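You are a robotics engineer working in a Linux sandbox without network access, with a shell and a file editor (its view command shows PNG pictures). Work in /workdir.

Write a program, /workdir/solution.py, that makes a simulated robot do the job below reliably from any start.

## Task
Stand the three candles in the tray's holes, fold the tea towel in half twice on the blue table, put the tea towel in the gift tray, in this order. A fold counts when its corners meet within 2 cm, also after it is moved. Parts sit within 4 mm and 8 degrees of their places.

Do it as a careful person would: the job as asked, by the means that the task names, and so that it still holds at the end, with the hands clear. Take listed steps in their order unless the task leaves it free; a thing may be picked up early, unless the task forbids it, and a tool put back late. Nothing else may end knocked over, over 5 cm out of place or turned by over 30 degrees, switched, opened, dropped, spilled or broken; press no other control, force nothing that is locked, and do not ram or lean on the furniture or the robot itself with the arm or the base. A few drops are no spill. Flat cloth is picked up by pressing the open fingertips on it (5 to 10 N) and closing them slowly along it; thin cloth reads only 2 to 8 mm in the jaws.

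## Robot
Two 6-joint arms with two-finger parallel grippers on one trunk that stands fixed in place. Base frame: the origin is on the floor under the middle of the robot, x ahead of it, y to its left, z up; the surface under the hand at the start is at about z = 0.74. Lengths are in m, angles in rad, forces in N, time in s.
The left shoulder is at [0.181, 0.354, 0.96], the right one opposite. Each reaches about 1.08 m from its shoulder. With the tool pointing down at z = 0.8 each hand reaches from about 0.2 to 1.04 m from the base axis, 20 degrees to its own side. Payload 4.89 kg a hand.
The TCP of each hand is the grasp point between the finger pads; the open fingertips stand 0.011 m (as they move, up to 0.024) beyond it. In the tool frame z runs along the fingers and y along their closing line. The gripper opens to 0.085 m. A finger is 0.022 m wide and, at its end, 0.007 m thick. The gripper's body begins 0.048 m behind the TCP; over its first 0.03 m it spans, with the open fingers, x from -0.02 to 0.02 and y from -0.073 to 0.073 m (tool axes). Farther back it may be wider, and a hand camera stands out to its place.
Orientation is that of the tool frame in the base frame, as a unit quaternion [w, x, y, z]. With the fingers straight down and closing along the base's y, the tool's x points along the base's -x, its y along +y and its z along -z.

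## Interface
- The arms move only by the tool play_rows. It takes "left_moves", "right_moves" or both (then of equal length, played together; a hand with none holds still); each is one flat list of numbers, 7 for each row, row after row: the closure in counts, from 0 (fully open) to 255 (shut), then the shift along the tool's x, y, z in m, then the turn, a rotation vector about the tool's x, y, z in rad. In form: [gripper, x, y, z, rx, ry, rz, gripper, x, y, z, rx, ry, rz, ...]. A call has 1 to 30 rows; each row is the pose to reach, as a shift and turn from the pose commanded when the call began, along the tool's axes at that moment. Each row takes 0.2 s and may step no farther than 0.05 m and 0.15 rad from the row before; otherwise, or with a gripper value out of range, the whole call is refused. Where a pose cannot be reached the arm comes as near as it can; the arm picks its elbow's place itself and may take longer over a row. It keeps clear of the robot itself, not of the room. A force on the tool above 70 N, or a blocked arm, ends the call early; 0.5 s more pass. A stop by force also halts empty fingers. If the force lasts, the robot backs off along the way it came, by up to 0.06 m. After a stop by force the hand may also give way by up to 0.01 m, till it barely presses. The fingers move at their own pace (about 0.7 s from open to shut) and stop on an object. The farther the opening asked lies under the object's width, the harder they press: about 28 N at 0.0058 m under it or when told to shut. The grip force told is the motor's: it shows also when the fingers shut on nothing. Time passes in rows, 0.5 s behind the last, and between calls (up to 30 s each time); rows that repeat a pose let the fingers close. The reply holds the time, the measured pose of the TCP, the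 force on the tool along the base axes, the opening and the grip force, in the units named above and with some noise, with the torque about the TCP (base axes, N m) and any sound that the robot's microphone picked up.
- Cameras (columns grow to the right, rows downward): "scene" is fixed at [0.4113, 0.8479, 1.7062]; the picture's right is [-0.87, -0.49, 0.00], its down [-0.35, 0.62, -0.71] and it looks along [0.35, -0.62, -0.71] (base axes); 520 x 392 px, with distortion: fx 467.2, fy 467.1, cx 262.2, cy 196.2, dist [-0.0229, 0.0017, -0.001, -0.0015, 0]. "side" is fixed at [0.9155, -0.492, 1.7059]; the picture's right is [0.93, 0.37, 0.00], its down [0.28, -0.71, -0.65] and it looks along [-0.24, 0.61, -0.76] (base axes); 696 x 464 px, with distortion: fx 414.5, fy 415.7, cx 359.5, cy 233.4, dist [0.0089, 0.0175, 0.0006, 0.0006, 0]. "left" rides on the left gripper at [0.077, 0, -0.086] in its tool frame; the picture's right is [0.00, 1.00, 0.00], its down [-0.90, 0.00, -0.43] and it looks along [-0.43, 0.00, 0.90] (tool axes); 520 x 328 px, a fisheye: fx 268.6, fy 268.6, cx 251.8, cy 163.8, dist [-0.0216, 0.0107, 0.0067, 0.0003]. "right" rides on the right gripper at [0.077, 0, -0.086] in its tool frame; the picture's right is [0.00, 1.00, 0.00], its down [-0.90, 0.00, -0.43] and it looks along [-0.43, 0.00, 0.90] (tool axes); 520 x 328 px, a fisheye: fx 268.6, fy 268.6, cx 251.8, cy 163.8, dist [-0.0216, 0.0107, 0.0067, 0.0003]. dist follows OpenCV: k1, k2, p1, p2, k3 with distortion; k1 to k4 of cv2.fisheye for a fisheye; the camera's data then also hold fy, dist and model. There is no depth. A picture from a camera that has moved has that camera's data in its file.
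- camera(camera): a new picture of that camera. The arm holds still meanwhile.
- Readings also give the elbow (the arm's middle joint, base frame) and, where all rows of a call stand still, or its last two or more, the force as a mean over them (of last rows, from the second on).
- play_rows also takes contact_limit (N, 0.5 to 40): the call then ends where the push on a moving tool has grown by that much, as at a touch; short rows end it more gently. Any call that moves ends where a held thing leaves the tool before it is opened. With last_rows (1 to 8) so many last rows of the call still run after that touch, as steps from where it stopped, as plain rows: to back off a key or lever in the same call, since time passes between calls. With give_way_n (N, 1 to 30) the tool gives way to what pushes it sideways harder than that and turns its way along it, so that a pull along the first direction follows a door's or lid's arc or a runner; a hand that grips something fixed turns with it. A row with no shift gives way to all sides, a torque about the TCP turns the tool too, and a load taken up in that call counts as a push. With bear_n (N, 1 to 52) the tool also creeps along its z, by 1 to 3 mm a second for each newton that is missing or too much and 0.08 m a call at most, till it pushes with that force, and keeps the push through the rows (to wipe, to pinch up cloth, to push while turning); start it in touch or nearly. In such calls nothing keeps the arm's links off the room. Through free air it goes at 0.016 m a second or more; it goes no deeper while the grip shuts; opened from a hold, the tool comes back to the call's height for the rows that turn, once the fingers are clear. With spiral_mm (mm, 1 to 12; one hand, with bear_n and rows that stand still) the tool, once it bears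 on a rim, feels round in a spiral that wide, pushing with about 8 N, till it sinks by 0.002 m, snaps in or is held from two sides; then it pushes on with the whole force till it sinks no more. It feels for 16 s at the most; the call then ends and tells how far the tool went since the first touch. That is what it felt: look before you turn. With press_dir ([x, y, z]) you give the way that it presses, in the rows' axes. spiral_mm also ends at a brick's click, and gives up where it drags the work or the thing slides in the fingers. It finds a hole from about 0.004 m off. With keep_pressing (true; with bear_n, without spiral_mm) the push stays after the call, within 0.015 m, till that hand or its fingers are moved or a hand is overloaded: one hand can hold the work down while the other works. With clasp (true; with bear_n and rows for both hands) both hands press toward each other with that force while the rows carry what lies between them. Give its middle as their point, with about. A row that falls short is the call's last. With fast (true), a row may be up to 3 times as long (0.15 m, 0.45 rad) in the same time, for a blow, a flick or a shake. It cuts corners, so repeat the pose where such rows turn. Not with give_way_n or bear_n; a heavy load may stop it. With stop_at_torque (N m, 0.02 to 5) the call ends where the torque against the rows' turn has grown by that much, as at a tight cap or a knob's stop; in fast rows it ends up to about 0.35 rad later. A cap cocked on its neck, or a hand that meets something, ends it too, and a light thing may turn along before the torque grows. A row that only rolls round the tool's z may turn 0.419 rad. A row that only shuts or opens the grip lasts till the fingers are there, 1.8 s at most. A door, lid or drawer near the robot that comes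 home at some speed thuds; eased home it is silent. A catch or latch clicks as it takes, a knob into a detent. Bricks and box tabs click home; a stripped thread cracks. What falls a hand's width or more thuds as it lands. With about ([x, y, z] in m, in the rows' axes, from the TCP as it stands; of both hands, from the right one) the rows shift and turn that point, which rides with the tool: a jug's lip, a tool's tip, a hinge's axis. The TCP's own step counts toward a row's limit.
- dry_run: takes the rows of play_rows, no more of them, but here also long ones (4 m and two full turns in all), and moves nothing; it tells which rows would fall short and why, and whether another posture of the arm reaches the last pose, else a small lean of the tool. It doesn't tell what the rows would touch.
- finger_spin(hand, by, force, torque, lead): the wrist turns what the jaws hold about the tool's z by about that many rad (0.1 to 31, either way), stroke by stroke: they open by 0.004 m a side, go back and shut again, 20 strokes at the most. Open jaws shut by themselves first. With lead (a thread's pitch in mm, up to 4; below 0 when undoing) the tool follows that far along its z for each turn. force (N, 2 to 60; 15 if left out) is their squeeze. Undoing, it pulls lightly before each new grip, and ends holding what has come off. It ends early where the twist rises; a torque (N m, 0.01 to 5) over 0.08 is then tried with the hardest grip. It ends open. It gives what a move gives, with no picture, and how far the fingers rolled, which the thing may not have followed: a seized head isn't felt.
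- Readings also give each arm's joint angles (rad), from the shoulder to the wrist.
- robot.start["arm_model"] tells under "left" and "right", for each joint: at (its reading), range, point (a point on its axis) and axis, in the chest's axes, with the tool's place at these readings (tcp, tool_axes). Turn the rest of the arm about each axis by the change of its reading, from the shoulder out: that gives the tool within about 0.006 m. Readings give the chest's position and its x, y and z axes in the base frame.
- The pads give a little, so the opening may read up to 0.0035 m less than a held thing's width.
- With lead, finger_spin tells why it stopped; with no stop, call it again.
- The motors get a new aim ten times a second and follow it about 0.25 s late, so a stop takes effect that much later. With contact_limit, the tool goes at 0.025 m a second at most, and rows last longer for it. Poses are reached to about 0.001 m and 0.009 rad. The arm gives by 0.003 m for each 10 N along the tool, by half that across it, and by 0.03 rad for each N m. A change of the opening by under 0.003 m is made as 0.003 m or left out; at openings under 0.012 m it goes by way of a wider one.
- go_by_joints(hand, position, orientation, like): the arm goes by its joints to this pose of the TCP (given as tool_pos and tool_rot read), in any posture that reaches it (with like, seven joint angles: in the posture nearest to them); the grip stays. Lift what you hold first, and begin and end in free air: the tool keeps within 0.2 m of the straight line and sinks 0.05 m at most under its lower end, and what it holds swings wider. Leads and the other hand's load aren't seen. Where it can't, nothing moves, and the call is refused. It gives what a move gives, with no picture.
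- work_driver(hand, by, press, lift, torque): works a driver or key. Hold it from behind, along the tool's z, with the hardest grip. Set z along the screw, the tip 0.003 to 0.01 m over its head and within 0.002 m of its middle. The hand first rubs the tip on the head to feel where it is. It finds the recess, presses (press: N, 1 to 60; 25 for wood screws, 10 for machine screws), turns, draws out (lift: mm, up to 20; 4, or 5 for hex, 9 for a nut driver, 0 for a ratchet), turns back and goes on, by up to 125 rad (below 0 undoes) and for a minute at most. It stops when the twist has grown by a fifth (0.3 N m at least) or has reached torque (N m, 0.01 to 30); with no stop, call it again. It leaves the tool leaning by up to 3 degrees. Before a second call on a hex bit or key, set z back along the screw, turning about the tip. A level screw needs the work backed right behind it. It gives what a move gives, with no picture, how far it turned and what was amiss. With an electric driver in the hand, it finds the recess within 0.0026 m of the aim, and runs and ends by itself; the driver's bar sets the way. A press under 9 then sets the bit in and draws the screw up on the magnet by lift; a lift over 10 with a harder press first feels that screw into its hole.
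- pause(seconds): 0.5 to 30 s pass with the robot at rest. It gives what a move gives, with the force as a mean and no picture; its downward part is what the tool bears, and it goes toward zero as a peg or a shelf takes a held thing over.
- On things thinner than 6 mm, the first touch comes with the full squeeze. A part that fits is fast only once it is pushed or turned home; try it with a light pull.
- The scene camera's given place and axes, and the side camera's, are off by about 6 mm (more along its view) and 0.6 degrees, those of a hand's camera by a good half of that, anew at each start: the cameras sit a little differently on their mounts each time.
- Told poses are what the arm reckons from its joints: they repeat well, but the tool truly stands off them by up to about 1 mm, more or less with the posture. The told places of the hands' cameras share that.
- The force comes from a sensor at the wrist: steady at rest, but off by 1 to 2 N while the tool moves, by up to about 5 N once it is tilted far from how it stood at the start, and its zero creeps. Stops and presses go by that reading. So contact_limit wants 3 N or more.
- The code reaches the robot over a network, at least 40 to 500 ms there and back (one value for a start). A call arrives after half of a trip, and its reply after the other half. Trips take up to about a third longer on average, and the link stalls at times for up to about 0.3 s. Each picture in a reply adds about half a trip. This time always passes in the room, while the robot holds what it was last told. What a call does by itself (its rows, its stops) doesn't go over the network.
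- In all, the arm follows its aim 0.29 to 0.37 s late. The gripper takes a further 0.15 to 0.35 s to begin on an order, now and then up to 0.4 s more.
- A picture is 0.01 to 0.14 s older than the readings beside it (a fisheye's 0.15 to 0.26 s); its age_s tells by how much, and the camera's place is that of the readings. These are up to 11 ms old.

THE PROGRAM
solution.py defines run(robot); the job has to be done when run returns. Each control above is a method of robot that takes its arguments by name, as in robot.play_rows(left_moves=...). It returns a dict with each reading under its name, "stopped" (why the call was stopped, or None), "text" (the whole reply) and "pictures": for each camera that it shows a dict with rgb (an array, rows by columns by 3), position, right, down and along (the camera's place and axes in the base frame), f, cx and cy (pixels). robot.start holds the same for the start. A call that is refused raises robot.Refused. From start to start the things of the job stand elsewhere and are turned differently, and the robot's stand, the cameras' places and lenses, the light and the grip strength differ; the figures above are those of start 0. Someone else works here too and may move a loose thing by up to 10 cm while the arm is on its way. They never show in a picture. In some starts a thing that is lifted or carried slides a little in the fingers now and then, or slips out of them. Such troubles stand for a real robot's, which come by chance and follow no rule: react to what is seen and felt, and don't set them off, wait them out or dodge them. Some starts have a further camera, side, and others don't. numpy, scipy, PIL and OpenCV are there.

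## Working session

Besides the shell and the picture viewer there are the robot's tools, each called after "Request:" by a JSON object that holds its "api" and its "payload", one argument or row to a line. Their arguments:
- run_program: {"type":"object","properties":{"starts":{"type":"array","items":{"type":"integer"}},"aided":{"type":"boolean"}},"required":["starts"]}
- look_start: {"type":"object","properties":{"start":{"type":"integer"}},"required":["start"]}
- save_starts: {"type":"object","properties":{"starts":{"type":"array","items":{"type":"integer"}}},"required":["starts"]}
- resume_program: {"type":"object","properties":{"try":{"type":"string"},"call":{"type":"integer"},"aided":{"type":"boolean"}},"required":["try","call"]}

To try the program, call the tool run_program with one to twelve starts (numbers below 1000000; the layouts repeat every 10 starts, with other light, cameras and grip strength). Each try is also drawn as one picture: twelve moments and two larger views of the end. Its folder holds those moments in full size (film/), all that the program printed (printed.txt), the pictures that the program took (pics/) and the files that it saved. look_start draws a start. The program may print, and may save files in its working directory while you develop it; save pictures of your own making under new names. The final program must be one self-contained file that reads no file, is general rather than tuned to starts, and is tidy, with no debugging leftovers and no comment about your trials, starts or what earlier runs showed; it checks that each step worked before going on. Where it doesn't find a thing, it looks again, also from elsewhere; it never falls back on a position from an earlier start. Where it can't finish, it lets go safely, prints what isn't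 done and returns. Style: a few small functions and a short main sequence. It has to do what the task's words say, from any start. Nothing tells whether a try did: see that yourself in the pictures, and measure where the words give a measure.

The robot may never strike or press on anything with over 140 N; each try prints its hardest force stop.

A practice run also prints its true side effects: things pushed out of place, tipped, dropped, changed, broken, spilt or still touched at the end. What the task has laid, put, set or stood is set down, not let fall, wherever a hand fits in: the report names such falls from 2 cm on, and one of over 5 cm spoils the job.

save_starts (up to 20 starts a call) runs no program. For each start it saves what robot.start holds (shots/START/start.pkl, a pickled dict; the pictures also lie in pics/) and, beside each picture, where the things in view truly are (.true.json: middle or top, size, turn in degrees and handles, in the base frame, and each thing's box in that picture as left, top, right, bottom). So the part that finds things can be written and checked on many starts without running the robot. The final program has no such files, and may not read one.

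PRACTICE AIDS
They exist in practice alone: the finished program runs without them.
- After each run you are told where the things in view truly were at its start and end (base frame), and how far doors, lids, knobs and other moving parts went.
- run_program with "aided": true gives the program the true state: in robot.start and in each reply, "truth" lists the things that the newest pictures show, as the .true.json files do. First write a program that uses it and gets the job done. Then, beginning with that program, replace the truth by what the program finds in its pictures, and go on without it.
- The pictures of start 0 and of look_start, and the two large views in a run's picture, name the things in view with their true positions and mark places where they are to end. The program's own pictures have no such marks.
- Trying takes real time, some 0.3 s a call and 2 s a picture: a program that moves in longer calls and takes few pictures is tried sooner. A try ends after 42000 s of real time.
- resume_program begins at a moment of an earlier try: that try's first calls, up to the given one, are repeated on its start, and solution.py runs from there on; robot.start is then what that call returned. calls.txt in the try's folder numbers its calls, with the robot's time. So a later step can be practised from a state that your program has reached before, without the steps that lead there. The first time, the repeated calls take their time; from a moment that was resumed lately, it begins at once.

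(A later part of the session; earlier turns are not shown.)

View /workdir/pics/m.png

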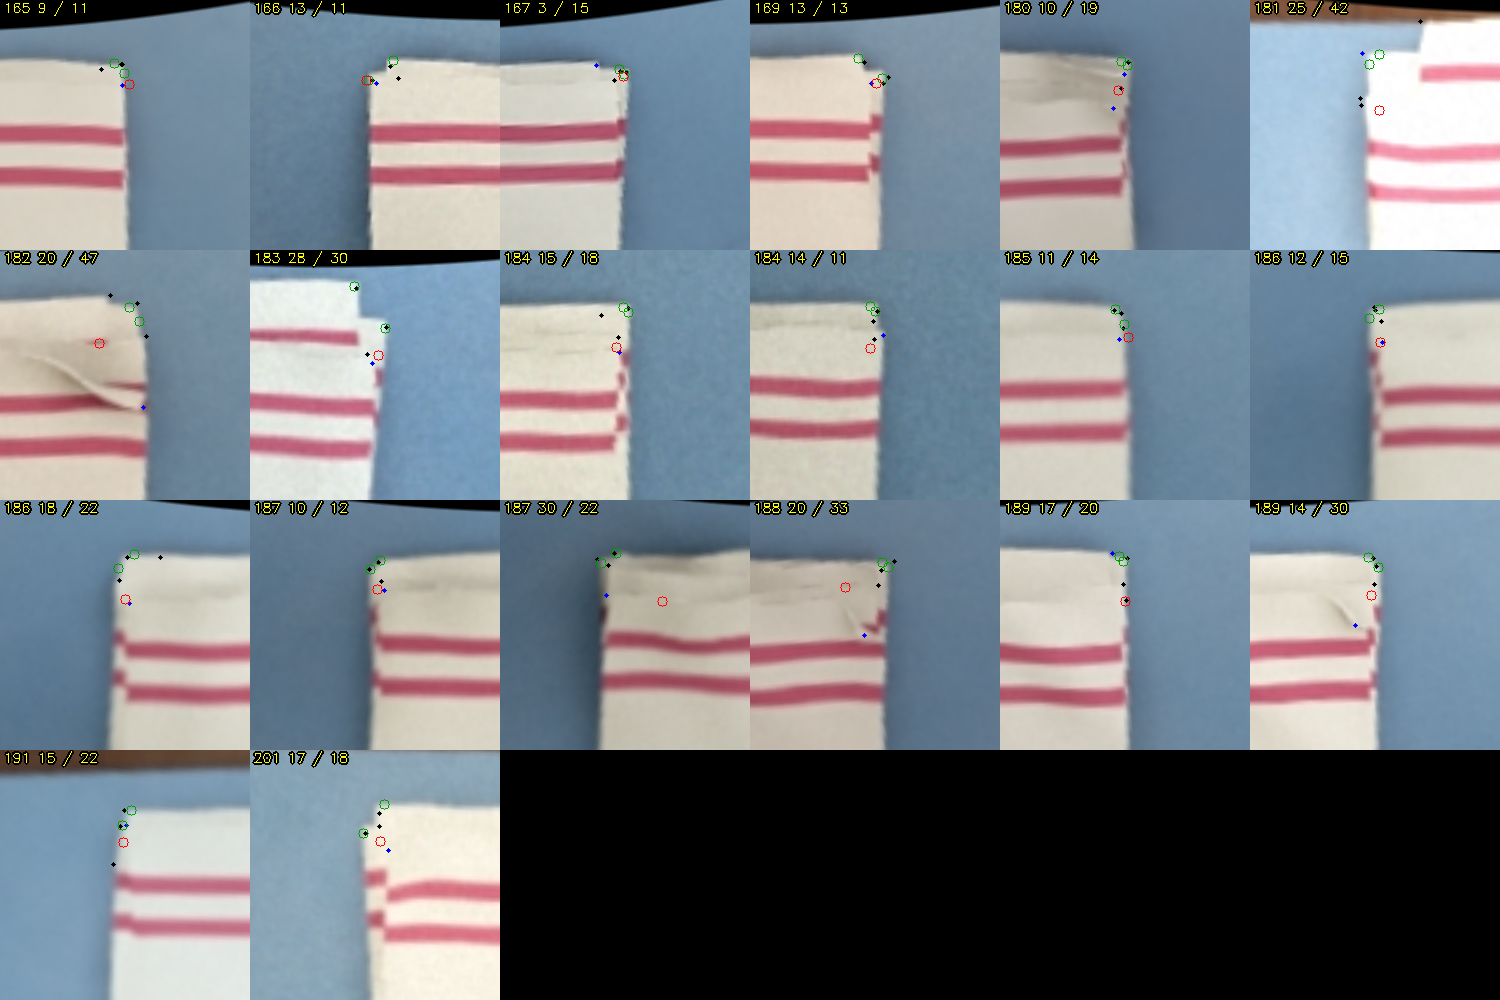

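```bash
cd /workdir && cat build.sh && cat src/main.py && cat src/fold.py
```

```text
#!/bin/bash
cd /workdir; cat src/core.py src/view.py src/scene.py src/candles.py src/towelsee.py src/towel.py src/fold.py "$@" > solution.py; python3 -c "import runpy; runpy.run_path('solution.py')"


NEAT = 0.017  # corners that show farther apart than this may be more than 2 cm apart
PATIENCE = 1500  # s: no new step is begun after this
ONE_ROUND = 450  # s: about what it takes to open the towel and fold it anew


def lay_out(arms, scene, anchor):
    """Lays out what the hands still hold after a step that went amiss. Returns where its held ends are."""
    holding = [hand for hand in (anchor, OTHER[anchor]) if arms.jaws[hand] == 0]
    arms.log(f"LAY OUT {holding}")  # dev
    if len(holding) == 2 and np.linalg.norm(hand_gap(arms)) > 0.3:
        return spread(arms, scene, 0.325, HANDS)
    hand = holding[0]
    arms.grip({OTHER[hand]: 0.04})
    go(arms, {hand: within_reach(hand, raised(arms.aim[hand], max(arms.aim[hand][2], CLEAR_Z)))}, 0)
    return trail(arms, scene, hand)


def pack_towel(arms, scene):
    """Spreads the towel, folds it twice and puts it in the tray; begins again where a check fails.
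    Returns what is left undone, if anything."""
    first, (second, anchor), history, misses = long_brink(scene), short_brink(scene), [[]], 0
    while misses < 8 and (arms.readings["clock"] < PATIENCE or 0 in arms.jaws.values()):
        try:
            if 0 in arms.jaws.values():
                history.append(lay_out(arms, scene, anchor))
                continue
            arms.tag = f"s{len(history) - 1}"  # dev
            cloth = see_towel(arms, scene, misses)
            report(arms, arms.tag)  # dev
            arms.log(f"share {cloth.share:.2f} corners {[round(float(k.likeness), 2) for k in cloth.corners]} straight {[round(np.degrees(wrap(e.yaw - first.yaw))) for e in cloth.straight_edges()]}")  # dev
            if history[-1] and (edge := handy_edge(scene, cloth, first)):
                arms.log(f"!FOLD anchor {anchor}")  # dev
                strip = fold_lengthwise(arms, scene, edge, first, OTHER[anchor])
                packet = fold_across(arms, scene, strip, second, anchor)
                apart = put_in_tray(arms, scene, packet, second, anchor)
                report(arms, f"corner APART {1000 * apart:.0f}", scene.tray)  # dev
                if arms.truth:  # dev
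                    raise Amiss  # dev
                if apart < NEAT:
                    return None
                if arms.readings["clock"] > PATIENCE - ONE_ROUND:
                    return f"the tea towel is in the tray, but its corners are about {1000 * apart:.0f} mm apart"
                raise Amiss
            history.append(open_out(arms, scene, cloth, history))
            misses = 0
        except Amiss:
            arms.log("AMISS " + " < ".join(f"{f.name}:{f.lineno}" for f in traceback.extract_tb(sys.exc_info()[2])[:0:-1]))  # dev
            history.append([])
            misses += 1
    return "the tea towel isn't folded twice and in the tray"


def do_job(arms):
    """Returns what is left undone, if anything."""
    scene = find_scene(arms)
    if scene is None:
        return "everything: the table and the tray weren't found"
    if not place_candles(arms, scene):
        return "the candles aren't all in their holes, so the tea towel wasn't begun"
    arms.log("CANDLES True")  # dev
    return pack_towel(arms, scene)


def run(robot):
    arms, undone = Arms(robot), "an arm couldn't move as it had to"
    global PATIENCE  # dev
    PATIENCE = 680 if arms.truth else PATIENCE  # dev
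    with contextlib.suppress(Amiss):
        undone = do_job(arms)
        go(arms, {})
    arms.log(f"END {undone}")  # dev
    print(f"Not done: {undone}." if undone else "Done.")


PACKET_LENGTH, PACKET_WIDTH = TOWEL_LENGTH / 2, TOWEL_WIDTH / 2
OVERHANG = 0.018  # how far an edge of the cloth juts out beyond the table's when it is taken: more would hang down
INSET = 0.03  # how far inside the table's edge it is brought before that
BITE = 0.015  # how far the fingers then reach on to it
SWEEP = 0.835  # how far out the held edge goes for a fold, as a share of the length that is folded
SKEW = 0.007  # the first fold is made this much askew: its layers shift when they are taken for the second
SETBACK = 0.014  # the second fold is made this much short: its upper half creeps forward when the packet is turned over

# Places of the fingertips: v, height, and lean towards v; from an edge of the cloth, the last two ways in the tray's frame.
OVERLOOK, PRESSING, POISED = (0.04, 0.13, 0), (0.055, 0.002, 0), (-0.06, 0.11, 0.5)
UNDER, NIP = (-0.07, -0.01, 0.9), (0.002, 0.002, 0.9)
UP_WAY = [(0, 0.03, 0.9), (0.09, 0.2, 0.9), (0.09, 0.31, 0.7)]
DOWN_WAY = [(-0.3, 0.31, 0.5), (-0.41, 0.31, 0.5), (-0.41, 0.225, 0.5), (-0.3, 0.19, 0.3), (-0.2, 0.11, 0.1), (-0.12, 0.04, 0),
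            (-0.095, 0.017, -0.1)]
OFF_WAY = [(-0.085, 0.03, -0.05), (-0.085, 0.1, 0)]
STROKE = [(-0.068, -0.158), (0.078, -0.082)]  # u and v in the tray's frame: across a flap, to the corner where it belongs


class Hold(Frame):
    """A frame at an edge of the cloth, v into it. spots: the u of each hand; tilt: how far it points towards the other."""

    def __init__(self, frame, spots, tilt=0.0):
        super().__init__(frame.origin, frame.deep)
        self.spots, self.tilt = spots, tilt

    def on(self, frame, v=0.0, u=0.0):
        return Hold(Frame(frame.at(u, v), frame.deep), self.spots, self.tilt)

    def pose(self, hand, v, height, lean):
        """The shut fingertips at this place, closing along v, and leaning as nearly so as the arm allows; or None."""
        place, yaw = self.at(self.spots[hand], v), self.yaw - SIDE[hand] * np.pi / 2
        leans = sorted(np.arange(-10, 14) / 10, key=lambda other: abs(other - lean))
        poses = (tip_pose(place, height, yaw, self.tilt, SIDE[hand] * other) for other in leans)
        return next((pose for pose in poses if spare_reach(hand, pose) > 0.006), None)

    def reaches(self, *point):
        return all(self.pose(hand, *point) is not None for hand in self.spots)

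    def farthest(self, v, height, lean):
        """This v, drawn in as far as either arm needs."""
        for nearer in np.arange(v, v - 0.2, -0.005):
            if self.reaches(nearer, height, lean):
                return nearer
        raise Amiss

    def poses(self, v, height, lean):
        v = self.farthest(v, height, lean)
        return {hand: self.pose(hand, v, height, lean) for hand in self.spots}

    def follow(self, arms, way, speed=0.2):
        stages = [self.poses(*point) for point in way]
        arms.move({hand: [stage[hand] for stage in stages] for hand in self.spots}, speed, cloth=True)


def folding_way(length, short=0.0):
    """Outwards with the hanging cloth, its lower edge swept back by the table's, till more than half of it lies;
    then back low towards that edge. short: how much less far out than usual the arms get."""
    free, far = length - 0.017, SWEEP * length - short
    return [(-0.06, 0.7 * free, 0.6), (0.45 * free - 1.3 * short, 0.7 * free + 0.4 * short, 0.9),
            (0.62 * length - 1.5 * short, min(0.8 * free + 0.5 * short, free - 0.02), 0.9),
            (far, 0.55 * free, 0.9), (far, 0.37 * free, 0.9), (far - 0.115, 0.055, 0.3)]


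def find_brink(scene, length, width, spots, tilt):
    """The hold on the table's near edge that has room for cloth of this size, and where the arms fold it best."""
    def roomy(hold):
        place = hold.at(*np.meshgrid(np.linspace(-width / 2, width / 2, 5), np.linspace(0.03, 0.45, 5)))
        return min(free_margin(scene, place).min(), edge_margin(scene, place).min()) > 0.01

    def strain(hold):
        way = [UNDER] * 8 + [NIP] * 3 + folding_way(length)
        poses = [(hand, hold.pose(hand, *point), point[2]) for point in way for hand in HANDS]
        return (sum(2 if pose is None else (SIDE[hand] * pose[5] - lean) ** 2 for hand, pose, lean in poses)
                + max(distance_to(hand, hold.at(spot, 0.3)) for hand, spot in hold.spots.items()))

    holds = [Hold(Frame(scene.table.at(u, 0), scene.table.deep), spots, tilt) for u in np.arange(-0.4, 0.41, 0.02)]
    return min(list(filter(roomy, holds)) or holds, key=strain)


def long_brink(scene):
    """The hold for the first fold: beside the corners, as the jaws would crease a curled one."""
    return find_brink(scene, TOWEL_WIDTH, TOWEL_LENGTH, {hand: SIDE[hand] * (TOWEL_LENGTH / 2 - 0.04) for hand in HANDS}, 0)


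def short_brink(scene):
    """The hold for the second fold, and the hand that has the corners in it: the one that reaches out over the table best."""
    brinks = {anchor: find_brink(scene, TOWEL_LENGTH, PACKET_WIDTH + 0.1, {
        hand: SIDE[hand] * (PACKET_WIDTH / 2 - (0.018 if hand == anchor else 0.034)) for hand in HANDS}, 0.3) for anchor in HANDS}
    anchor = min(HANDS, key=lambda hand: distance_to(hand, brinks[hand].at(0, 0.34)))
    return brinks[anchor], anchor


def between(start, goal):
    """Frames that lead from one to the other."""
    turn = wrap(goal.yaw - start.yaw)
    return [Frame(start.origin + share * (goal.origin - start.origin), towards(start.yaw + share * turn))
            for share in np.linspace(0, 1, 2 + int(8 * abs(turn)))]


def slide(arms, way):
    """Presses the shut fingertips on the cloth at the way's first poses and draws it along the table through the others."""
    hover(arms, way[0], 0)
    touch_down(arms, way[0])
    down = {hand: np.r_[0, 0, arms.aim[hand][2] - pose[2] - 0.001, 0, 0, 0] for hand, pose in way[0].items()}
    arms.move({hand: [poses[hand] + down[hand] for poses in (*way, way[-1])] for hand in down}, 0.12)
    arms.log("slid", *down)  # dev
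    arms.move({hand: [within_reach(hand, raised(arms.aim[hand], arms.aim[hand][2] + 0.04))] for hand in down})


def draw_to(arms, edge, goal):
    """Slides the cloth by this edge till that lies at the goal."""
    slide(arms, [goal.on(frame).poses(*PRESSING) for frame in between(edge, goal)])


def turn_strip(arms, end, goal, far_hand):
    """Swings the strip round by both its ends till this one lies at the goal."""
    def pose(hand, frame):
        yaw = near_bearing(hand, goal.origin, goal.yaw) + wrap(frame.yaw - goal.yaw)
        return reach_tip(hand, frame.at(*spots[hand]), PRESSING[1], yaw, least=0.45)

    u = -0.03 * SIDE[far_hand]
    far = next((v for v in np.arange(0.44, 0.26, -0.02) if distance_to(far_hand, goal.at(u, v)) < 1.03), 0.26)
    spots = {far_hand: (u, far), OTHER[far_hand]: (-u, PRESSING[0])}
    slide(arms, [{hand: pose(hand, frame) for hand in spots} for frame in between(end, goal)])


class Patch:
    """The surroundings of a corner of the towel in a view: a runs along its long edge, b along its short one."""

    def __init__(self, view, place, long, short, z):
        self.view, self.place, self.sides, self.z, self.red = view, place, np.array([long, short]), z, view.excess("r", "g")

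    def mean(self, image, shifts, a, b):
        """For each shift of the corner, the image's mean at these distances from it."""
        marks = self.place + np.stack(np.meshgrid(a, b), -1).reshape(-1, 2) @ self.sides
        return self.view.sample(image, at_height(marks + shifts[:, None], self.z)).mean(axis=1)

    def striped(self, shifts, b):
        stripes, gaps = (self.mean(self.red, shifts, np.add.outer(STRIPES, (-off, off)), b) for off in (0.0015, 0.006))
        return (stripes - gaps) / 0.3


def sight_corner(view, place, long, short):
    """Where a corner of the towel lies near this place, from its two stripes and its long edge; None if they don't show."""
    def likeness(shifts):
        outside, inside = (patch.mean(blue, shifts, np.arange(0.01, 0.06, 0.01), sign * np.array([0.001, 0.003, 0.007])) for sign in (-1, 1))
        return np.clip(patch.striped(shifts, np.arange(0.002, 0.03, 0.004)), 0.01, None) ** 0.5 * (outside - inside)

    patch, blue = Patch(view, place, long, short, CLOTH_Z + 0.002), view.blue()
    shift, clarity = best_shift(likeness, 2, 0.075, 51)
    view.dev = np.round(1000 * shift @ np.array([long, short]).T).astype(int).tolist(), round(float(clarity), 2)  # dev
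    return place + shift if clarity > 0.4 else None


def sight_edge(views, guess, width, anchor):
    """A frame at the middle of the edge whose corners show near the guess, and their distance; or None and 0.
    anchor: the hand from whose corner the middle is measured, if any."""
    corners = {}
    for hand, view in views.items():
        sides = -SIDE[hand] * guess.left, guess.deep
        corners[hand] = sight_corner(view, guess.at(SIDE[hand] * width / 2, 0), *sides[::1 if width > TOWEL_WIDTH else -1])
    if any(corner is None for corner in corners.values()):
        return None, 0
    span = corners["left"] - corners["right"]
    middle = corners[anchor] - SIDE[anchor] * width / 2 * unit(span) if anchor else corners["right"] + span / 2
    return Frame(middle, -across(span)), np.linalg.norm(span)


def mend_brink(brink, views):
    """Moves the hold on to the table's near edge, as that shows under these cameras."""
    errors = []
    for view in views:
        u, offsets = brink.uv(view.position)[0], np.arange(-0.0145, 0.015, 0.001)
        places = brink.at(*np.meshgrid(u + np.linspace(-0.06, 0.06, 13), offsets))
        blue = view.sample(view.blue(), at_height(places, TABLE_Z)) > 0.5
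        errors += list(offsets[blue.argmax(axis=0)][blue.any(axis=0) & ~blue[0]] - 0.0005)
    brink.origin = brink.at(0, np.median(errors or [0]))


def nip(arms, brink):
    """Brings the lower fingers up under the jutting edge and shuts the upper ones on it."""
    def pose(hand, opening, back=0.0, down=0.0):
        shut = brink.poses(NIP[0] - back, NIP[1] - down, NIP[2])[hand]
        tool = axes(shut)
        return shut + np.r_[tool @ (0, np.sign(tool[2, 1]) * opening / 2, finger_retreat(opening)), 0, 0, 0]

    go(arms, brink.poses(*POISED))
    ways = {hand: [pose(hand, JAW_SPAN, *off) for off in ((0.045, 0.036), (0.006, 0.036), (0.006, 0.036), (0.006, 0.005))]
            for hand in brink.spots}
    arms.move(ways)
    if not arms.are_at({hand: way[-1] for hand, way in ways.items()}, 0.01):
        arms.move({hand: way[:1] for hand, way in ways.items()})
        raise Amiss
    arms.play({hand: [(pose(hand, share * JAW_SPAN, 0.006 * share, 0.005 * share), max(share - 0.2, 0.2) * JAW_SPAN)
                      for share in (1, 0.8, 0.6, 0.4, 0.2, 0)] + [(pose(hand, 0), 0)] * 2 for hand in brink.spots})
    arms.log("nipped " + " ".join(f"{arms.readings[hand + '_grip_force']:.0f}N" for hand in brink.spots), *brink.spots)  # dev


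def withdraw(arms, hold, v, height):
    """Opens the fingers a little and draws them back off the edge that they hold at this place."""
    arms.grip(dict.fromkeys(hold.spots, 0.013), 2)
    hold.follow(arms, [(v - 0.035, height + 0.003, 0.8), (v - 0.045, 0.06, 0.7)], 0.1)


def take_edge(arms, edge, brink, width, anchor):
    """Looks closely at this edge, slides it out over the table's and takes it there. A rucked edge is taken
    with the hands that much nearer together, so that it is drawn straight when they rise."""
    go(arms, brink.on(edge).poses(*OVERLOOK))
    arms.tag = "over"  # dev
    views = {hand: arms.look(hand) for hand in HANDS}
    mend_brink(brink, views.values())
    guess = edge  # dev
    edge, span = sight_edge(views, edge, width, anchor)
    report(arms, f"over {[v.dev for v in views.values()]} span {span:.3f}", edge or guess)  # dev
    if not -0.06 * width < span - width < 0.018:
        raise Amiss
    other, rucked = OTHER[anchor], max(width - 0.004 - span, 0)
    hold = Hold(brink, {**brink.spots, other: brink.spots[other] - SIDE[other] * rucked}, brink.tilt)
    draw_to(arms, edge, hold.on(hold, -OVERHANG))
    nip(arms, hold)
    hold.follow(arms, [(-0.012, 0.05, 0.9)], 0.24)


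def sight_tail(arms, guess, width, anchor):
    """The hold at the edge that trails under the held one, and that edge's length; None and 0 unless it shows whole."""
    arms.tag = "tail"  # dev
    views = {hand: arms.look(hand) for hand in HANDS}
    tail, span = sight_edge(views, guess, width, anchor)
    report(arms, f"tail {[v.dev for v in views.values()]} span {span:.3f}", tail or guess)  # dev
    return (guess.on(tail), span) if abs(span - width) < 0.025 else (None, 0)


def lay_half(arms, brink, length, width, anchor):
    """Lifts the cloth till it hangs and lays its lower half down. Returns the hold at the trailing edge, and that edge's length."""
    far = brink.farthest(*folding_way(length)[-2])
    guess = brink.on(brink, far - 0.18)
    brink.follow(arms, [(-0.04, 0.6 * length - 0.01, 0.6)], 0.24)
    for _ in range(2):
        brink.follow(arms, [(-0.08, length, 0.4)], 0.24)
        brink.follow(arms, folding_way(length, SWEEP * length - far))
        tail, span = sight_tail(arms, guess, width, anchor)
        if tail:
            return tail, span
        guess.follow(arms, [(0.05, 0.6 * length, 0.6), (0, length, 0.4)], 0.24)
    raise Amiss


def set_down(arms, tail, width, anchor, shift, height):
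    """Draws the upper half back while it is clear of the lower one, and follows the trailing edge if that slides along.
    Then lays the held edge on it, shifted by this v and u, and returns where it lies."""
    for _ in range(3):
        tail.on(tail, *shift).follow(arms, [(BITE + 0.024, 0.055, 0.6), (BITE + 0.015, 0.042, 0.7)], 0.12)
        seen = sight_tail(arms, tail, width, anchor)[0] or tail
        slid = np.abs(seen.uv(tail.at(np.array([-width, width]) / 2, 0))[:, 1]).max()
        if slid < 0.004:
            break
        tail = seen.on(seen, u=seen.uv(tail.origin)[0])
    place = tail.on(tail, *shift)
    place.follow(arms, [(BITE, height, 0.8)], 0.12)
    arms.log("placed", *HANDS)  # dev
    withdraw(arms, place, BITE, height)
    return tail


def depth_at(cloth, edge, u):
    """How far the cloth reaches from its straight edge at this place."""
    return 0.02 + cloth.extent(edge.at(u, 0.02), edge.deep)


def handy_edge(scene, cloth, brink):
    """The straight long edge of the open towel that the hands can best slide to the brink, or None."""
    def handy(edge):
        places = {hand: edge.at(u, PRESSING[0]) for hand, u in brink.spots.items()}
        return (edge.deep @ brink.deep > -0.2 and depth_at(cloth, edge, 0) > 0.2 and brink.on(edge).reaches(*PRESSING)
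                and arm_gap(places) > 0.2 and all(free_margin(scene, place) > -0.02 for place in places.values()))

    return max(filter(handy, cloth.straight_edges()), key=lambda edge: edge.deep @ brink.deep, default=None)


def near_edge(cloth, guess, width):
    """A frame at the middle of the folded towel's straight edge, which lies near this one."""
    left, right = (guess.at(u, 0.05 - cloth.extent(guess.at(u, 0.05), -guess.deep)) for u in (width / 2 - 0.035, 0.035 - width / 2))
    edge = Frame((left + right) / 2, across(right - left))
    left, right = (cloth.extent(edge.at(0, 0.05), sign * edge.left) for sign in (1, -1))
    return Frame(edge.at((left - right) / 2, 0), edge.deep)


def check_strip(arms, scene, tail):
    """Returns the open edge of the towel that was folded once here. If its layers don't match, the hands take the upper one."""
    targets = {hand: at_height(tail.at(0.17 * SIDE[hand], 0.09), TABLE_Z) for hand in HANDS}
    arms.tag = "strip"  # dev
    cloth = Cloth(scene, look_at(arms, targets, 0.36, slant=0.15, offset=0.2))
    edge = near_edge(cloth, tail, TOWEL_LENGTH)
    depths = np.array([depth_at(cloth, edge, u) for u in (-0.21, -0.15, -0.07, 0.07, 0.15, 0.21)])
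    length = 2 * cloth.extent(edge.at(0, 0.05), edge.left)
    report(arms, "strip", tail)  # dev
    arms.log(f"STRIP depths {np.round(1000 * depths).astype(int).tolist()} length {length:.3f}")  # dev
    if np.abs(depths - PACKET_WIDTH).max() < 0.0095 and abs(length - TOWEL_LENGTH - 0.002) < 0.012:
        return edge
    if depths.min() > 0.12:
        pinch(arms, {hand: crease_grip(hand, edge.at(SIDE[hand] * (length / 2 - 0.026), 0.055), edge.left) for hand in HANDS})
    raise Amiss


def fold_lengthwise(arms, scene, edge, brink, anchor):
    """Takes this long edge to the other one, matching them best at the anchor's end. Returns where they meet."""
    if edge.deep @ brink.deep < 0.97 or not 0.02 < brink.uv(edge.origin)[1] < 0.15:
        draw_to(arms, edge, brink.on(brink, INSET))
        edge = brink.on(brink, INSET)
    take_edge(arms, edge, brink, TOWEL_LENGTH, anchor)
    tail, _ = lay_half(arms, brink, TOWEL_WIDTH, TOWEL_LENGTH, anchor)
    return check_strip(arms, scene, set_down(arms, tail, TOWEL_LENGTH, anchor, (0, -SKEW * SIDE[anchor]), 0.013))


def look_down(arms, scene, place, distance):
    view, = look_at(arms, {"right": at_height(place, TABLE_Z)}, distance, scene.table.yaw, 0.0, distance / 2)
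    return view


class Packet(Cloth):
    """The twice folded towel from straight above. end: a frame at the middle of its open end, which lies near the guess."""

    def __init__(self, arms, scene, guess):
        super().__init__(scene, [look_down(arms, scene, guess.at(0, PACKET_LENGTH / 2), 0.36)])
        report(arms, arms.tag, guess)  # dev
        if self.share < 0.2:
            raise Amiss
        _, _, length, width = bounding_box(self.points)
        arms.log(f"PACKET box {1000 * length:.0f} x {1000 * width:.0f}")  # dev
        if np.hypot(max(length - PACKET_LENGTH - 0.004, 0), max(width - PACKET_WIDTH - 0.002, 0)) > 0.025:
            raise Amiss
        self.end = near_edge(self, guess, PACKET_WIDTH)

    def flapped(self):
        """The places along the open end where a flap hides the stripes."""
        u, v = np.arange(-0.072, 0.073, 0.004), np.arange(-0.01, 0.025, 0.001)[:, None]
        stripes, gaps = ([self.at(self.red, self.end.at(u, depth + v)) for depth in depths] for depths in (STRIPES, STRIPE_GAPS))
        return u[(np.min(stripes, axis=0) - np.max(gaps, axis=0)).max(axis=0) < 0.3]


def top_corner(view, place, end, side, z):
    """The corner of the packet's top layer near this place, from where its stripes end."""
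    def fit(long):
        def likeness(shifts):
            inside, outside = (patch.striped(shifts, b) for b in (np.arange(0.001, 0.04, 0.003), -np.arange(0.001, 0.006, 0.002)))
            return inside - 0.6 * outside

        patch = Patch(view, place, long, -side * across(long), z)
        return best_shift(likeness, 2, 0.025, 21)

    shift, _ = max(map(fit, towards(end.yaw + np.arange(-0.2, 0.21, 0.05)).T), key=lambda entry: entry[1])
    return place + shift


def corner_spread(arms, scene, packet, side, floor):
    """Looks closely at the corners, which lie on this side of the packet's open end.
    Returns how far apart they show: the two that jut out farthest, and the top one."""
    end, inwards = packet.end, -side * packet.end.left
    arms.tag += "corner"  # dev
    view = look_down(arms, scene, end.at(side * PACKET_WIDTH / 2, 0), 0.23)
    points = Cloth(scene, [*packet.views, view]).points
    corners = [points[(points @ (end.deep + share * inwards)).argmin()] for share in (0.4, 2.5)]
    corners.append(top_corner(view, np.mean(corners, axis=0) + 0.008 * (end.deep + inwards), end, side, floor + 0.01))
    view.dev = corners  # dev
    report(arms, f"{arms.tag} APART {1000 * spatial.distance.pdist(corners).max():.0f} {np.round(1000 * end.uv(corners)).astype(int).tolist()}", end)  # dev
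    return spatial.distance.pdist(corners).max()


def fold_across(arms, scene, strip, brink, anchor):
    """Turns one end of the strip to the table's edge and takes it to the other end. Returns the packet."""
    end = Frame(strip.at(-SIDE[anchor] * TOWEL_LENGTH / 2, PACKET_WIDTH / 2), SIDE[anchor] * strip.left)
    turn_strip(arms, end, brink.on(brink, INSET), anchor)
    take_edge(arms, brink.on(brink, INSET), brink, PACKET_WIDTH, anchor)
    tail, span = lay_half(arms, brink, TOWEL_LENGTH, PACKET_WIDTH, None)
    if span > PACKET_WIDTH + 0.011:
        raise Amiss
    tail = set_down(arms, tail, PACKET_WIDTH, None, (SETBACK, 0.002 * SIDE[anchor]), 0.016)
    arms.tag = "packet"  # dev
    return Packet(arms, scene, tail)


def stroke(arms, tray, side):
    """Rolls a flap back to this side of the tray, with the shut fingertips just above the packet."""
    start, end = (reach_tip("right", tray.at(side * u, v), 0.02, tray.yaw - 0.5 * side, roll=0) for u, v in STROKE)
    hover(arms, {"right": start}, 0)
    arms.move({"right": [start, end, raised(end, end[2] + 0.04)]}, 0.15)
    arms.log(f"STROKE {side}", "right")  # dev


def smooth_out(arms, scene, anchor):
    """Strokes back what has flapped over while the packet hung. Returns the packet once it lies flat on the tray's floor."""
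    for _ in range(4):
        arms.tag = "tray"  # dev
        packet = Packet(arms, scene, Frame(scene.tray.at(0, -0.06), -scene.tray.deep))
        if not on_tray_floor(scene.tray, packet.points).all():
            raise Amiss
        flap = packet.flapped()
        if len(flap) < 3:
            return packet
        stroke(arms, scene.tray, -SIDE[anchor] if (SIDE[anchor] * flap).max() > 0 else SIDE[anchor])
    raise Amiss


def put_in_tray(arms, scene, end, brink, anchor):
    """Lifts the packet by its open end and draws it over the tray's near rim, so that it lies down turned over. Returns it then."""
    draw_to(arms, end, brink.on(brink, -OVERHANG - 0.009))
    side_look(arms, "slid", brink)  # dev
    arms.tag = "holes"  # dev
    sight_holes(arms, scene)
    hold = Hold(brink, {"right": 0.016 * SIDE[anchor]})
    nip(arms, hold)
    if arms.width("right") < 0.003:
        withdraw(arms, hold, *NIP[:2])
        raise Amiss
    hold.follow(arms, UP_WAY, 0.15)
    hold.on(scene.tray).follow(arms, DOWN_WAY, 0.15)
    arms.log("laid", "right")  # dev
    arms.grip({"right": 0.022})
    hold.on(scene.tray).follow(arms, OFF_WAY, 0.1)
    return smooth_out(arms, scene, anchor)
```

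```bash
cd /workdir && cat src/core.py src/view.py && cat devhead.py 2>/dev/null || cat src/devhead.py; wc -l src/*.py
```

```text
import time, pickle, sys, traceback
import contextlib
import itertools
import re

import cv2
import numpy as np
from scipy import ndimage, optimize, spatial
from scipy.spatial.transform import Rotation
np.set_printoptions(precision=4, suppress=True)

HANDS = ("left", "right")
OTHER = {"left": "right", "right": "left"}
SIDE = {"left": 1, "right": -1}
TABLE_Z = 0.74
JAW_SPAN = 0.085
CAMERA_MOUNT = np.array([0.077, 0.0, -0.086])
WRIST_OFFSET = 0.134  # from the plane in which the arm bends, towards the other arm


def unit(v):
    return np.asarray(v, float) / np.linalg.norm(v)


def wrap(angle, period=2 * np.pi):
    return (angle + period / 2) % period - period / 2


def heading(v):
    return np.arctan2(v[1], v[0])


def towards(angle):
    return np.array([np.cos(angle), np.sin(angle)])


def across(v):
    return np.array([-v[1], v[0]])


def pose_at(place, yaw, tilt=0.0, roll=0.0):
    """The fingers close at right angles to the direction yaw; they lean towards it by tilt and to its left by roll."""
    return np.array([*place, yaw, tilt, roll])


def axes(pose):
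    return Rotation.from_euler("ZXY", [pose[3], pose[5], np.pi - pose[4]]).as_matrix()


def arm_base(hand):
    return np.array([0.06, 0.42 * SIDE[hand], 0.96])


def bearing(hand, xy):
    return heading(np.asarray(xy)[:2] - arm_base(hand)[:2])


def distance_to(hand, xy):
    return np.linalg.norm(np.asarray(xy)[..., :2] - arm_base(hand)[:2], axis=-1)


def near_bearing(hand, xy, yaw, period=2 * np.pi):
    """The same direction (or line, with a period of pi) as yaw, with the wrist turned least."""
    return bearing(hand, xy) + wrap(yaw - bearing(hand, xy), period)


def swing(hand, xy):
    """The direction in which the arm stretches when its wrist is above xy."""
    x, y = np.moveaxis(xy[..., :2] - arm_base(hand)[:2], -1, 0)
    return np.arctan2(y, x) + SIDE[hand] * np.arcsin(np.minimum(WRIST_OFFSET / np.hypot(x, y), 1))


def spare_reach(hand, pose):
    """How far the arm is from being stretched out or doubled up; negative where it can't take the pose."""
    tool = axes(pose)
    wrist = pose[:3] - 0.242 * tool[:, 2]
    normal = np.append(across(towards(swing(hand, wrist))), 0)
    link = np.cross(tool[:, 2], normal)
    roll = np.arctan2(normal @ tool[:, 0], normal @ tool[:, 1])
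    if abs(roll) > 2.95 or np.linalg.norm(link) < 0.3:
        return -1.0
    forearm_end = wrist - 0.1 * unit(link) - arm_base(hand)
    stretch = np.sqrt(max(forearm_end @ forearm_end - WRIST_OFFSET ** 2, 0))
    return min(0.817 - stretch, stretch - 0.19, distance_to(hand, wrist) - 0.25)


def arm_gap(places):
    """How far the arms keep apart, seen from above, with the hands at these places; negative where they cross."""
    gaps = []
    for hand in HANDS:
        x, y = np.moveaxis(places[OTHER[hand]][..., :2] - places[hand][..., :2], -1, 0)
        cos, sin = towards(swing(hand, places[hand]))
        gaps.append(np.where(x * cos + y * sin > 0, np.hypot(x, y), SIDE[hand] * (x * sin - y * cos)))
    return np.minimum(*gaps)


def within_reach(hand, pose, spare=0.008):
    """This pose, drawn in towards the shoulder as far as the arm's reach needs."""
    inwards = np.r_[-towards(bearing(hand, pose)), 0, 0, 0, 0]
    nearer = (pose + shift * inwards for shift in np.arange(0, 0.3, 0.004))
    return next((near for near in nearer if spare_reach(hand, near) > spare), pose)


def rest_pose(hand, direction=0.0):
    """Out of the other arm's way: in this direction from the hand's own shoulder, or straight ahead of it."""
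    direction = SIDE[hand] * max(SIDE[hand] * direction, 0.1)
    return pose_at((*(arm_base(hand)[:2] + 0.5 * towards(direction)), TABLE_Z + 0.3), direction)


class Amiss(Exception):
    """A step didn't work out; what is to be done next has to be seen anew."""


def in_rows(paths, speed):
    """Cuts the hands' paths, which have equally many poses, into steps that a row can take."""
    steps = np.abs(np.diff(list(paths.values()), axis=1))
    turns = np.hypot(steps[..., 3] + steps[..., 4], steps[..., 5])
    cost = np.maximum(np.linalg.norm(steps[..., :3], axis=2) / (0.2 * speed), turns / 0.147)
    counts = np.maximum(np.ceil(cost.max(axis=0) - 1e-6), 1).astype(int)
    return {hand: np.vstack([path[0], *(np.linspace(a, b, n + 1)[1:] for a, b, n in zip(path, path[1:], counts))])
            for hand, path in paths.items()}


class Arms:
    """Moves the hands along straight lines and keeps the newest readings."""

    def __init__(self, robot):
        self.robot, self.readings = robot, robot.start
        self.aim = {hand: self.pose(hand) for hand in HANDS}
        self.jaws = {hand: (0.0 if self.readings[hand + "_grip_force"] > 8 else min(self.width(hand), JAW_SPAN)) for hand in HANDS}
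        self.commanded = {hand: self.frame(hand) for hand in HANDS}
        self.t0 = time.time()
        self.truth = robot.start.get("truth")
        self.calls = 0
        self.tag, self.true = "", np.zeros((4, 3))
        self.rest = {hand: rest_pose(hand) for hand in HANDS}
        self.mount = {}

    def frame(self, hand):
        w, x, y, z = self.readings[hand + "_tool_rot"]
        return np.array(self.readings[hand + "_tool_pos"]), Rotation.from_quat([x, y, z, w]).as_matrix()

    def pose(self, hand):
        place, tool = self.frame(hand)
        yaw, roll, pitch = Rotation.from_matrix(tool).as_euler("ZXY")
        return pose_at(place, near_bearing(hand, place, yaw), wrap(np.pi - pitch), roll)

    def width(self, hand):
        return self.readings[hand + "_grip_width"]

    def force(self, hand):
        return np.array(self.readings.get(hand + "_mean force", self.readings[hand + "_wrist_force"]))

    def play(self, rows, **options):
        """rows: for each hand a list of (pose, opening). Returns why the call stopped, if it did."""
        moves = {}
        for hand, steps in rows.items():
            place, tool = self.commanded[hand]
            moves[hand + "_moves"] = [
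                float(number) for pose, opening in steps
                for number in (round(255 * (1 - opening / JAW_SPAN)), *(tool.T @ (pose[:3] - place)),
                               *Rotation.from_matrix(tool.T @ axes(pose)).as_rotvec())]
        try:
            self.readings = self.robot.play_rows(**moves, **options)
        except self.robot.Refused as refusal:
            self.log(f"REFUSED {refusal}")  # dev
            raise Amiss from refusal
        self.calls += 1
        for hand, steps in rows.items():
            self.aim[hand], self.jaws[hand] = steps[-1]
            self.commanded[hand] = self.aim[hand][:3], axes(self.aim[hand])
            place, tool = self.frame(hand)
            off = np.linalg.norm(place - self.aim[hand][:3])
            if off > 0.0012 or np.abs(tool - self.commanded[hand][1]).max() > 0.008:
                self.aim[hand], self.commanded[hand] = self.pose(hand), (place, tool)
            if not options and (off > 0.012 or self.readings["stopped"]):  # dev
                self.log(f"SHORT {off:.3f} " + self.text()[:400], hand)  # dev
        return self.readings["stopped"]

    def move(self, paths, speed=0.24, jaws=None, cloth=False, **options):
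        """Takes each hand through its poses, all in step; jaws: openings to take on the way.
        With cloth, it goes on where the robot stops for a lost load: one layer reads like none."""
        legs = max(map(len, paths.values()))
        paths = in_rows({hand: [self.aim[hand], *path] + [path[-1]] * (legs - len(path)) for hand, path in paths.items()}, speed)
        paths = in_rows({hand: [path[0], *(within_reach(hand, pose, 0) for pose in path[1:])] for hand, path in paths.items()}, speed)
        opening = {**self.jaws, **(jaws or {})}
        rows = {hand: [(pose, opening[hand]) for pose in path[1:]] for hand, path in paths.items()}
        for first in range(0, max(map(len, rows.values())), 30):
            stopped = self.play({hand: steps[first:first + 30] for hand, steps in rows.items()}, **options)
            if stopped and cloth and "left the tool" in stopped:
                done = first + int(re.search(r"row (\d+)", self.readings["text"])[1])
                rest = {hand: [pose for pose, _ in steps[min(done, len(steps) - 1):]] for hand, steps in rows.items()}
                return self.move(rest, speed, jaws, cloth, **options)
            if stopped:
                return stopped
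        return None

    def are_at(self, poses, tolerance):
        return all(np.linalg.norm(self.pose(hand)[:3] - pose[:3]) < tolerance for hand, pose in poses.items())

    def grip(self, openings, rows=1, **options):
        """Brings the jaws to these openings in so many rows."""
        return self.play({hand: [(self.aim[hand], w) for w in np.linspace(self.jaws[hand], opening, rows + 1)[1:]]
                          for hand, opening in openings.items()}, **options)

    def look(self, hand):
        """A new view from this hand's camera; the first one also finds how the camera sits on its mount."""
        reply = self.robot.camera(camera=hand)
        picture, (place, tool) = reply["pictures"][hand], self.frame(hand)
        if hand not in self.mount and self.width(hand) > 0.08:
            error, clarity = mount_error(View(picture), place, tool, self.width(hand))
            if clarity > 0.5:
                self.mount[hand] = error
        view = View(picture, tool @ self.mount.get(hand, np.zeros(3)))
        view.hide_fingers(place, tool, self.width(hand))
        self.calls += 1  # dev
        self.truth = reply.get("truth") or self.truth  # dev
        ok, png = cv2.imencode(".png", picture["rgb"])  # dev
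        with open("views.pkl", "ab") as f:  # dev
            pickle.dump(dict(call=self.calls, hand=hand, pic={**picture, "rgb": png}, shift=view.position - picture["position"], truth=reply.get("truth"), poses={h: self.pose(h) for h in HANDS}, widths={h: self.width(h) for h in HANDS}, tag=self.tag), f)  # dev
        return view

    def text(self):
        return " | ".join(l for l in self.readings["text"].split("\n") if not l.startswith(("left", "right", "chest", "clock")))

    def thing(self, name):
        return [x for x in self.truth if x["name"] == name]

    def log(self, msg="", *hands):
        l = self.readings
        with open("log.txt", "a") as f:
            print(f"#{self.calls} [{time.time()-self.t0:.0f}s clk {l['clock']:.1f}] {msg}", *(f"{h[0]}:{np.round(self.pose(h),3)} w={l[h+'_grip_width']:.4f} F={np.round(self.force(h),1)}" for h in hands), file=f)


def view_pose(hand, target, distance, yaw=None, slant=0.2, offset=0.2):
    """The steepest reachable pose whose camera has the target in the clear part of its picture."""
    yaw = bearing(hand, target) if yaw is None else yaw
    for slant in np.arange(slant, 1.2, 0.05):
        pose = pose_at(target, yaw, slant - offset)
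        sight = np.array([*(np.sin(slant) * towards(yaw)), -np.cos(slant)])
        pose[:3] = target - distance * sight - axes(pose) @ CAMERA_MOUNT
        if spare_reach(hand, pose) > 0.02:
            return pose
    return None


class View:
    """A picture with its camera's geometry."""

    def __init__(self, picture, shift=(0, 0, 0)):
        self.rgb = np.asarray(picture["rgb"], np.float32)
        self.lens = picture
        self.axes = np.array([picture["right"], picture["down"], picture["along"]], float)
        self.position = np.array(picture["position"], float) + shift
        self.clear = np.ones(self.rgb.shape[:2], np.float32)

    def hide_fingers(self, place, tool, width):
        """Marks the pixels that the hand's own fingers cover, and those outside the lens's circle."""
        pad, tip = width / 2, 0.026 - 1.8 * width ** 2
        finger = np.array([[x * half, y, z] for x in (-1, 1) for half, y, z in (
            (0.013, pad - 0.002, tip), (0.013, pad + 0.01, tip), (0.02, pad + 0.04, tip - 0.035),
            (0.02, pad - 0.002, -0.045), (0.02, pad + 0.06, -0.06))])
        for side in (1, -1):
            outline = cv2.convexHull(np.int32(self.pixels(place + finger * [1, side, 1] @ tool.T)))
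            cv2.fillConvexPoly(self.clear, outline, 0)
        rows, columns = np.indices(self.clear.shape)
        self.clear[(np.hypot(columns - self.lens["cx"], rows - self.lens["cy"]) > 1.05 * self.lens["f"])
                   | (rows > 0.9 * len(rows))] = 0

    def pixels(self, points):
        """Where points of the base frame appear: (column, row)."""
        lens = self.lens
        x, y, z = np.moveaxis((np.asarray(points, float) - self.position) @ self.axes.T, -1, 0)
        off_axis = np.hypot(x, y) + 1e-12
        angle = np.arctan2(off_axis, z)
        k = list(lens.get("dist", [0] * 5))
        if lens.get("model") == "fisheye":
            offset = angle * np.polyval([k[3], k[2], k[1], k[0], 1], angle ** 2)
        else:
            offset = np.tan(np.minimum(angle, 1.2))
            offset = offset * np.polyval([k[4], k[1], k[0], 1], offset ** 2)
        return np.stack([lens["cx"] - 0.5 + lens["f"] * offset * x / off_axis,
                         lens["cy"] - 0.5 + lens.get("fy", lens["f"]) * offset * y / off_axis], -1)

    def sample(self, image, points, outside=0):
        """The image's values at the places where these points appear."""
        spots = self.pixels(points).astype(np.float32)
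        values = cv2.remap(image, spots.reshape(-1, spots.shape[-2], 2), None, cv2.INTER_LINEAR,
                           borderValue=(outside,) * 4)
        return values.reshape(spots.shape[:-1] + image.shape[2:])

    def excess(self, more, less):
        """By what share one colour channel exceeds another, at each pixel."""
        a, b = self.rgb[..., "rgb".index(more)], self.rgb[..., "rgb".index(less)]
        return (a - b) / (a + b + 8)

    def blue(self):
        """From 0 to 1: how much each pixel looks like the table top."""
        return np.clip(np.minimum(self.excess("b", "r") / 0.14, self.excess("g", "r") / 0.08), 0, 1)

    def pink(self):
        """From 0 to 1: how much each pixel looks like the tray's insert or the towel's stripes."""
        return np.clip(np.minimum(self.excess("r", "g") / 0.3, self.excess("b", "g") / 0.08 + 0.3), 0, 1)

    def amber(self):
        """From 0 to 1: how much each pixel looks like the candles' glass."""
        return np.clip(np.minimum((self.excess("r", "g") - 0.15) / 0.06, (self.excess("g", "b") - 0.01) / 0.08), 0, 1)


def at_height(xy, z):
    xy = np.asarray(xy, float)
    return np.concatenate([xy, np.full(xy.shape[:-1] + (1,), z)], -1)


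def best_shift(score, dimensions, span, steps=9):
    """The shift within +-span with the highest score (which takes many shifts at once), and that score."""
    grid = np.stack(np.meshgrid(*[np.linspace(-1, 1, steps)] * dimensions), -1).reshape(-1, dimensions)
    shift = np.zeros(dimensions)
    while span > 0.0002:
        scores = score(shift + span * grid)
        shift, span = shift + span * grid[scores.argmax()], span * 2.5 / (steps - 1)
    return shift, scores.max()


def mount_error(view, place, tool, width):
    """How far the hand's camera sits from its told place (tool axes), from the outline of the open fingers."""
    def outline(grow):
        side, tip, pad = 0.011 + grow, 0.011 + grow, width / 2 - grow
        corners = np.array([[-side, pad, -0.012], [-side, pad, tip], [side, pad, tip],
                            [side, pad + 0.007 + 2 * grow, tip], [side, pad + 0.007 + 2 * grow, 0.002]])
        finger = np.vstack([np.linspace(a, b, 14)[2:-2] for a, b in zip(corners, corners[1:])])
        return place + np.vstack([finger, finger * [1, -1, 1]]) @ tool.T

    shade = np.log(cv2.GaussianBlur(view.rgb[..., 2], (0, 0), 0.8) + 40)

    def contrast(shifts):
        moved = (shifts @ tool.T)[:, None]
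        step = view.sample(shade, outline(0.0006) - moved) - view.sample(shade, outline(-0.0006) - moved)
        return np.tanh(step / 0.4).mean(axis=1)

    return best_shift(contrast, 3, 0.01, 21)


def circle(radius, count=48):
    return radius * towards(np.linspace(0, 2 * np.pi, count, endpoint=False)).T


def fit_disc(view, around, guess, radius, z, span=0.012):
    """The middle of a level disc that shows as a gap in the image `around`, and how clear its rim is."""
    def contrast(shifts):
        middles = (guess + shifts)[:, None]
        outer, inner = (view.sample(around, at_height(middles + circle(radius + d), z)) for d in (0.002, -0.002))
        return (outer - inner).mean(axis=1)

    shift, clarity = best_shift(contrast, 2, span, 13)
    return guess + shift, clarity


def report(arms, tag, frame=None):
    if not arms.truth:
        return arms.log(f"== {tag}")
    if not arms.thing("tea towel"):
        arms.truth = arms.robot.camera(camera="scene").get("truth") or arms.truth
        arms.calls += 1
    if not arms.thing("tea towel"):
        return arms.log(f"== {tag}: unseen")
    t = arms.thing("tea towel")[0]
    c = np.array(t["own_corners"])
    arms.true = c.copy()
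    apart = np.linalg.norm(c[:, None] - c, axis=-1)
    if frame is not None:
        c[:, :2] = frame.uv(c); c[:, 2] -= CLOTH_Z
    arms.log(f"== {tag}: {np.round(c * 1000).astype(int).tolist()} open {t['lies_open']} top {t['top_z']} pairs {np.sort(np.round(1000 * apart[np.triu_indices(4, 1)]).astype(int)).tolist()}")


def side_look(arms, tag, frame=None):
    if arms.truth:
        arms.truth = arms.robot.camera(camera="scene").get("truth") or arms.truth
        arms.calls += 1
        report(arms, tag, frame)


def snap(arms, tag, frame=None, hand="right"):
    if arms.truth:
        arms.tag = tag
        arms.look(hand)
        report(arms, tag, frame)
  334 src/candles.py
  244 src/core.py
  422 src/fold.py
   74 src/main.py
  180 src/scene.py
  299 src/towel.py
  154 src/towelsee.py
  112 src/view.py
 1819 total
```

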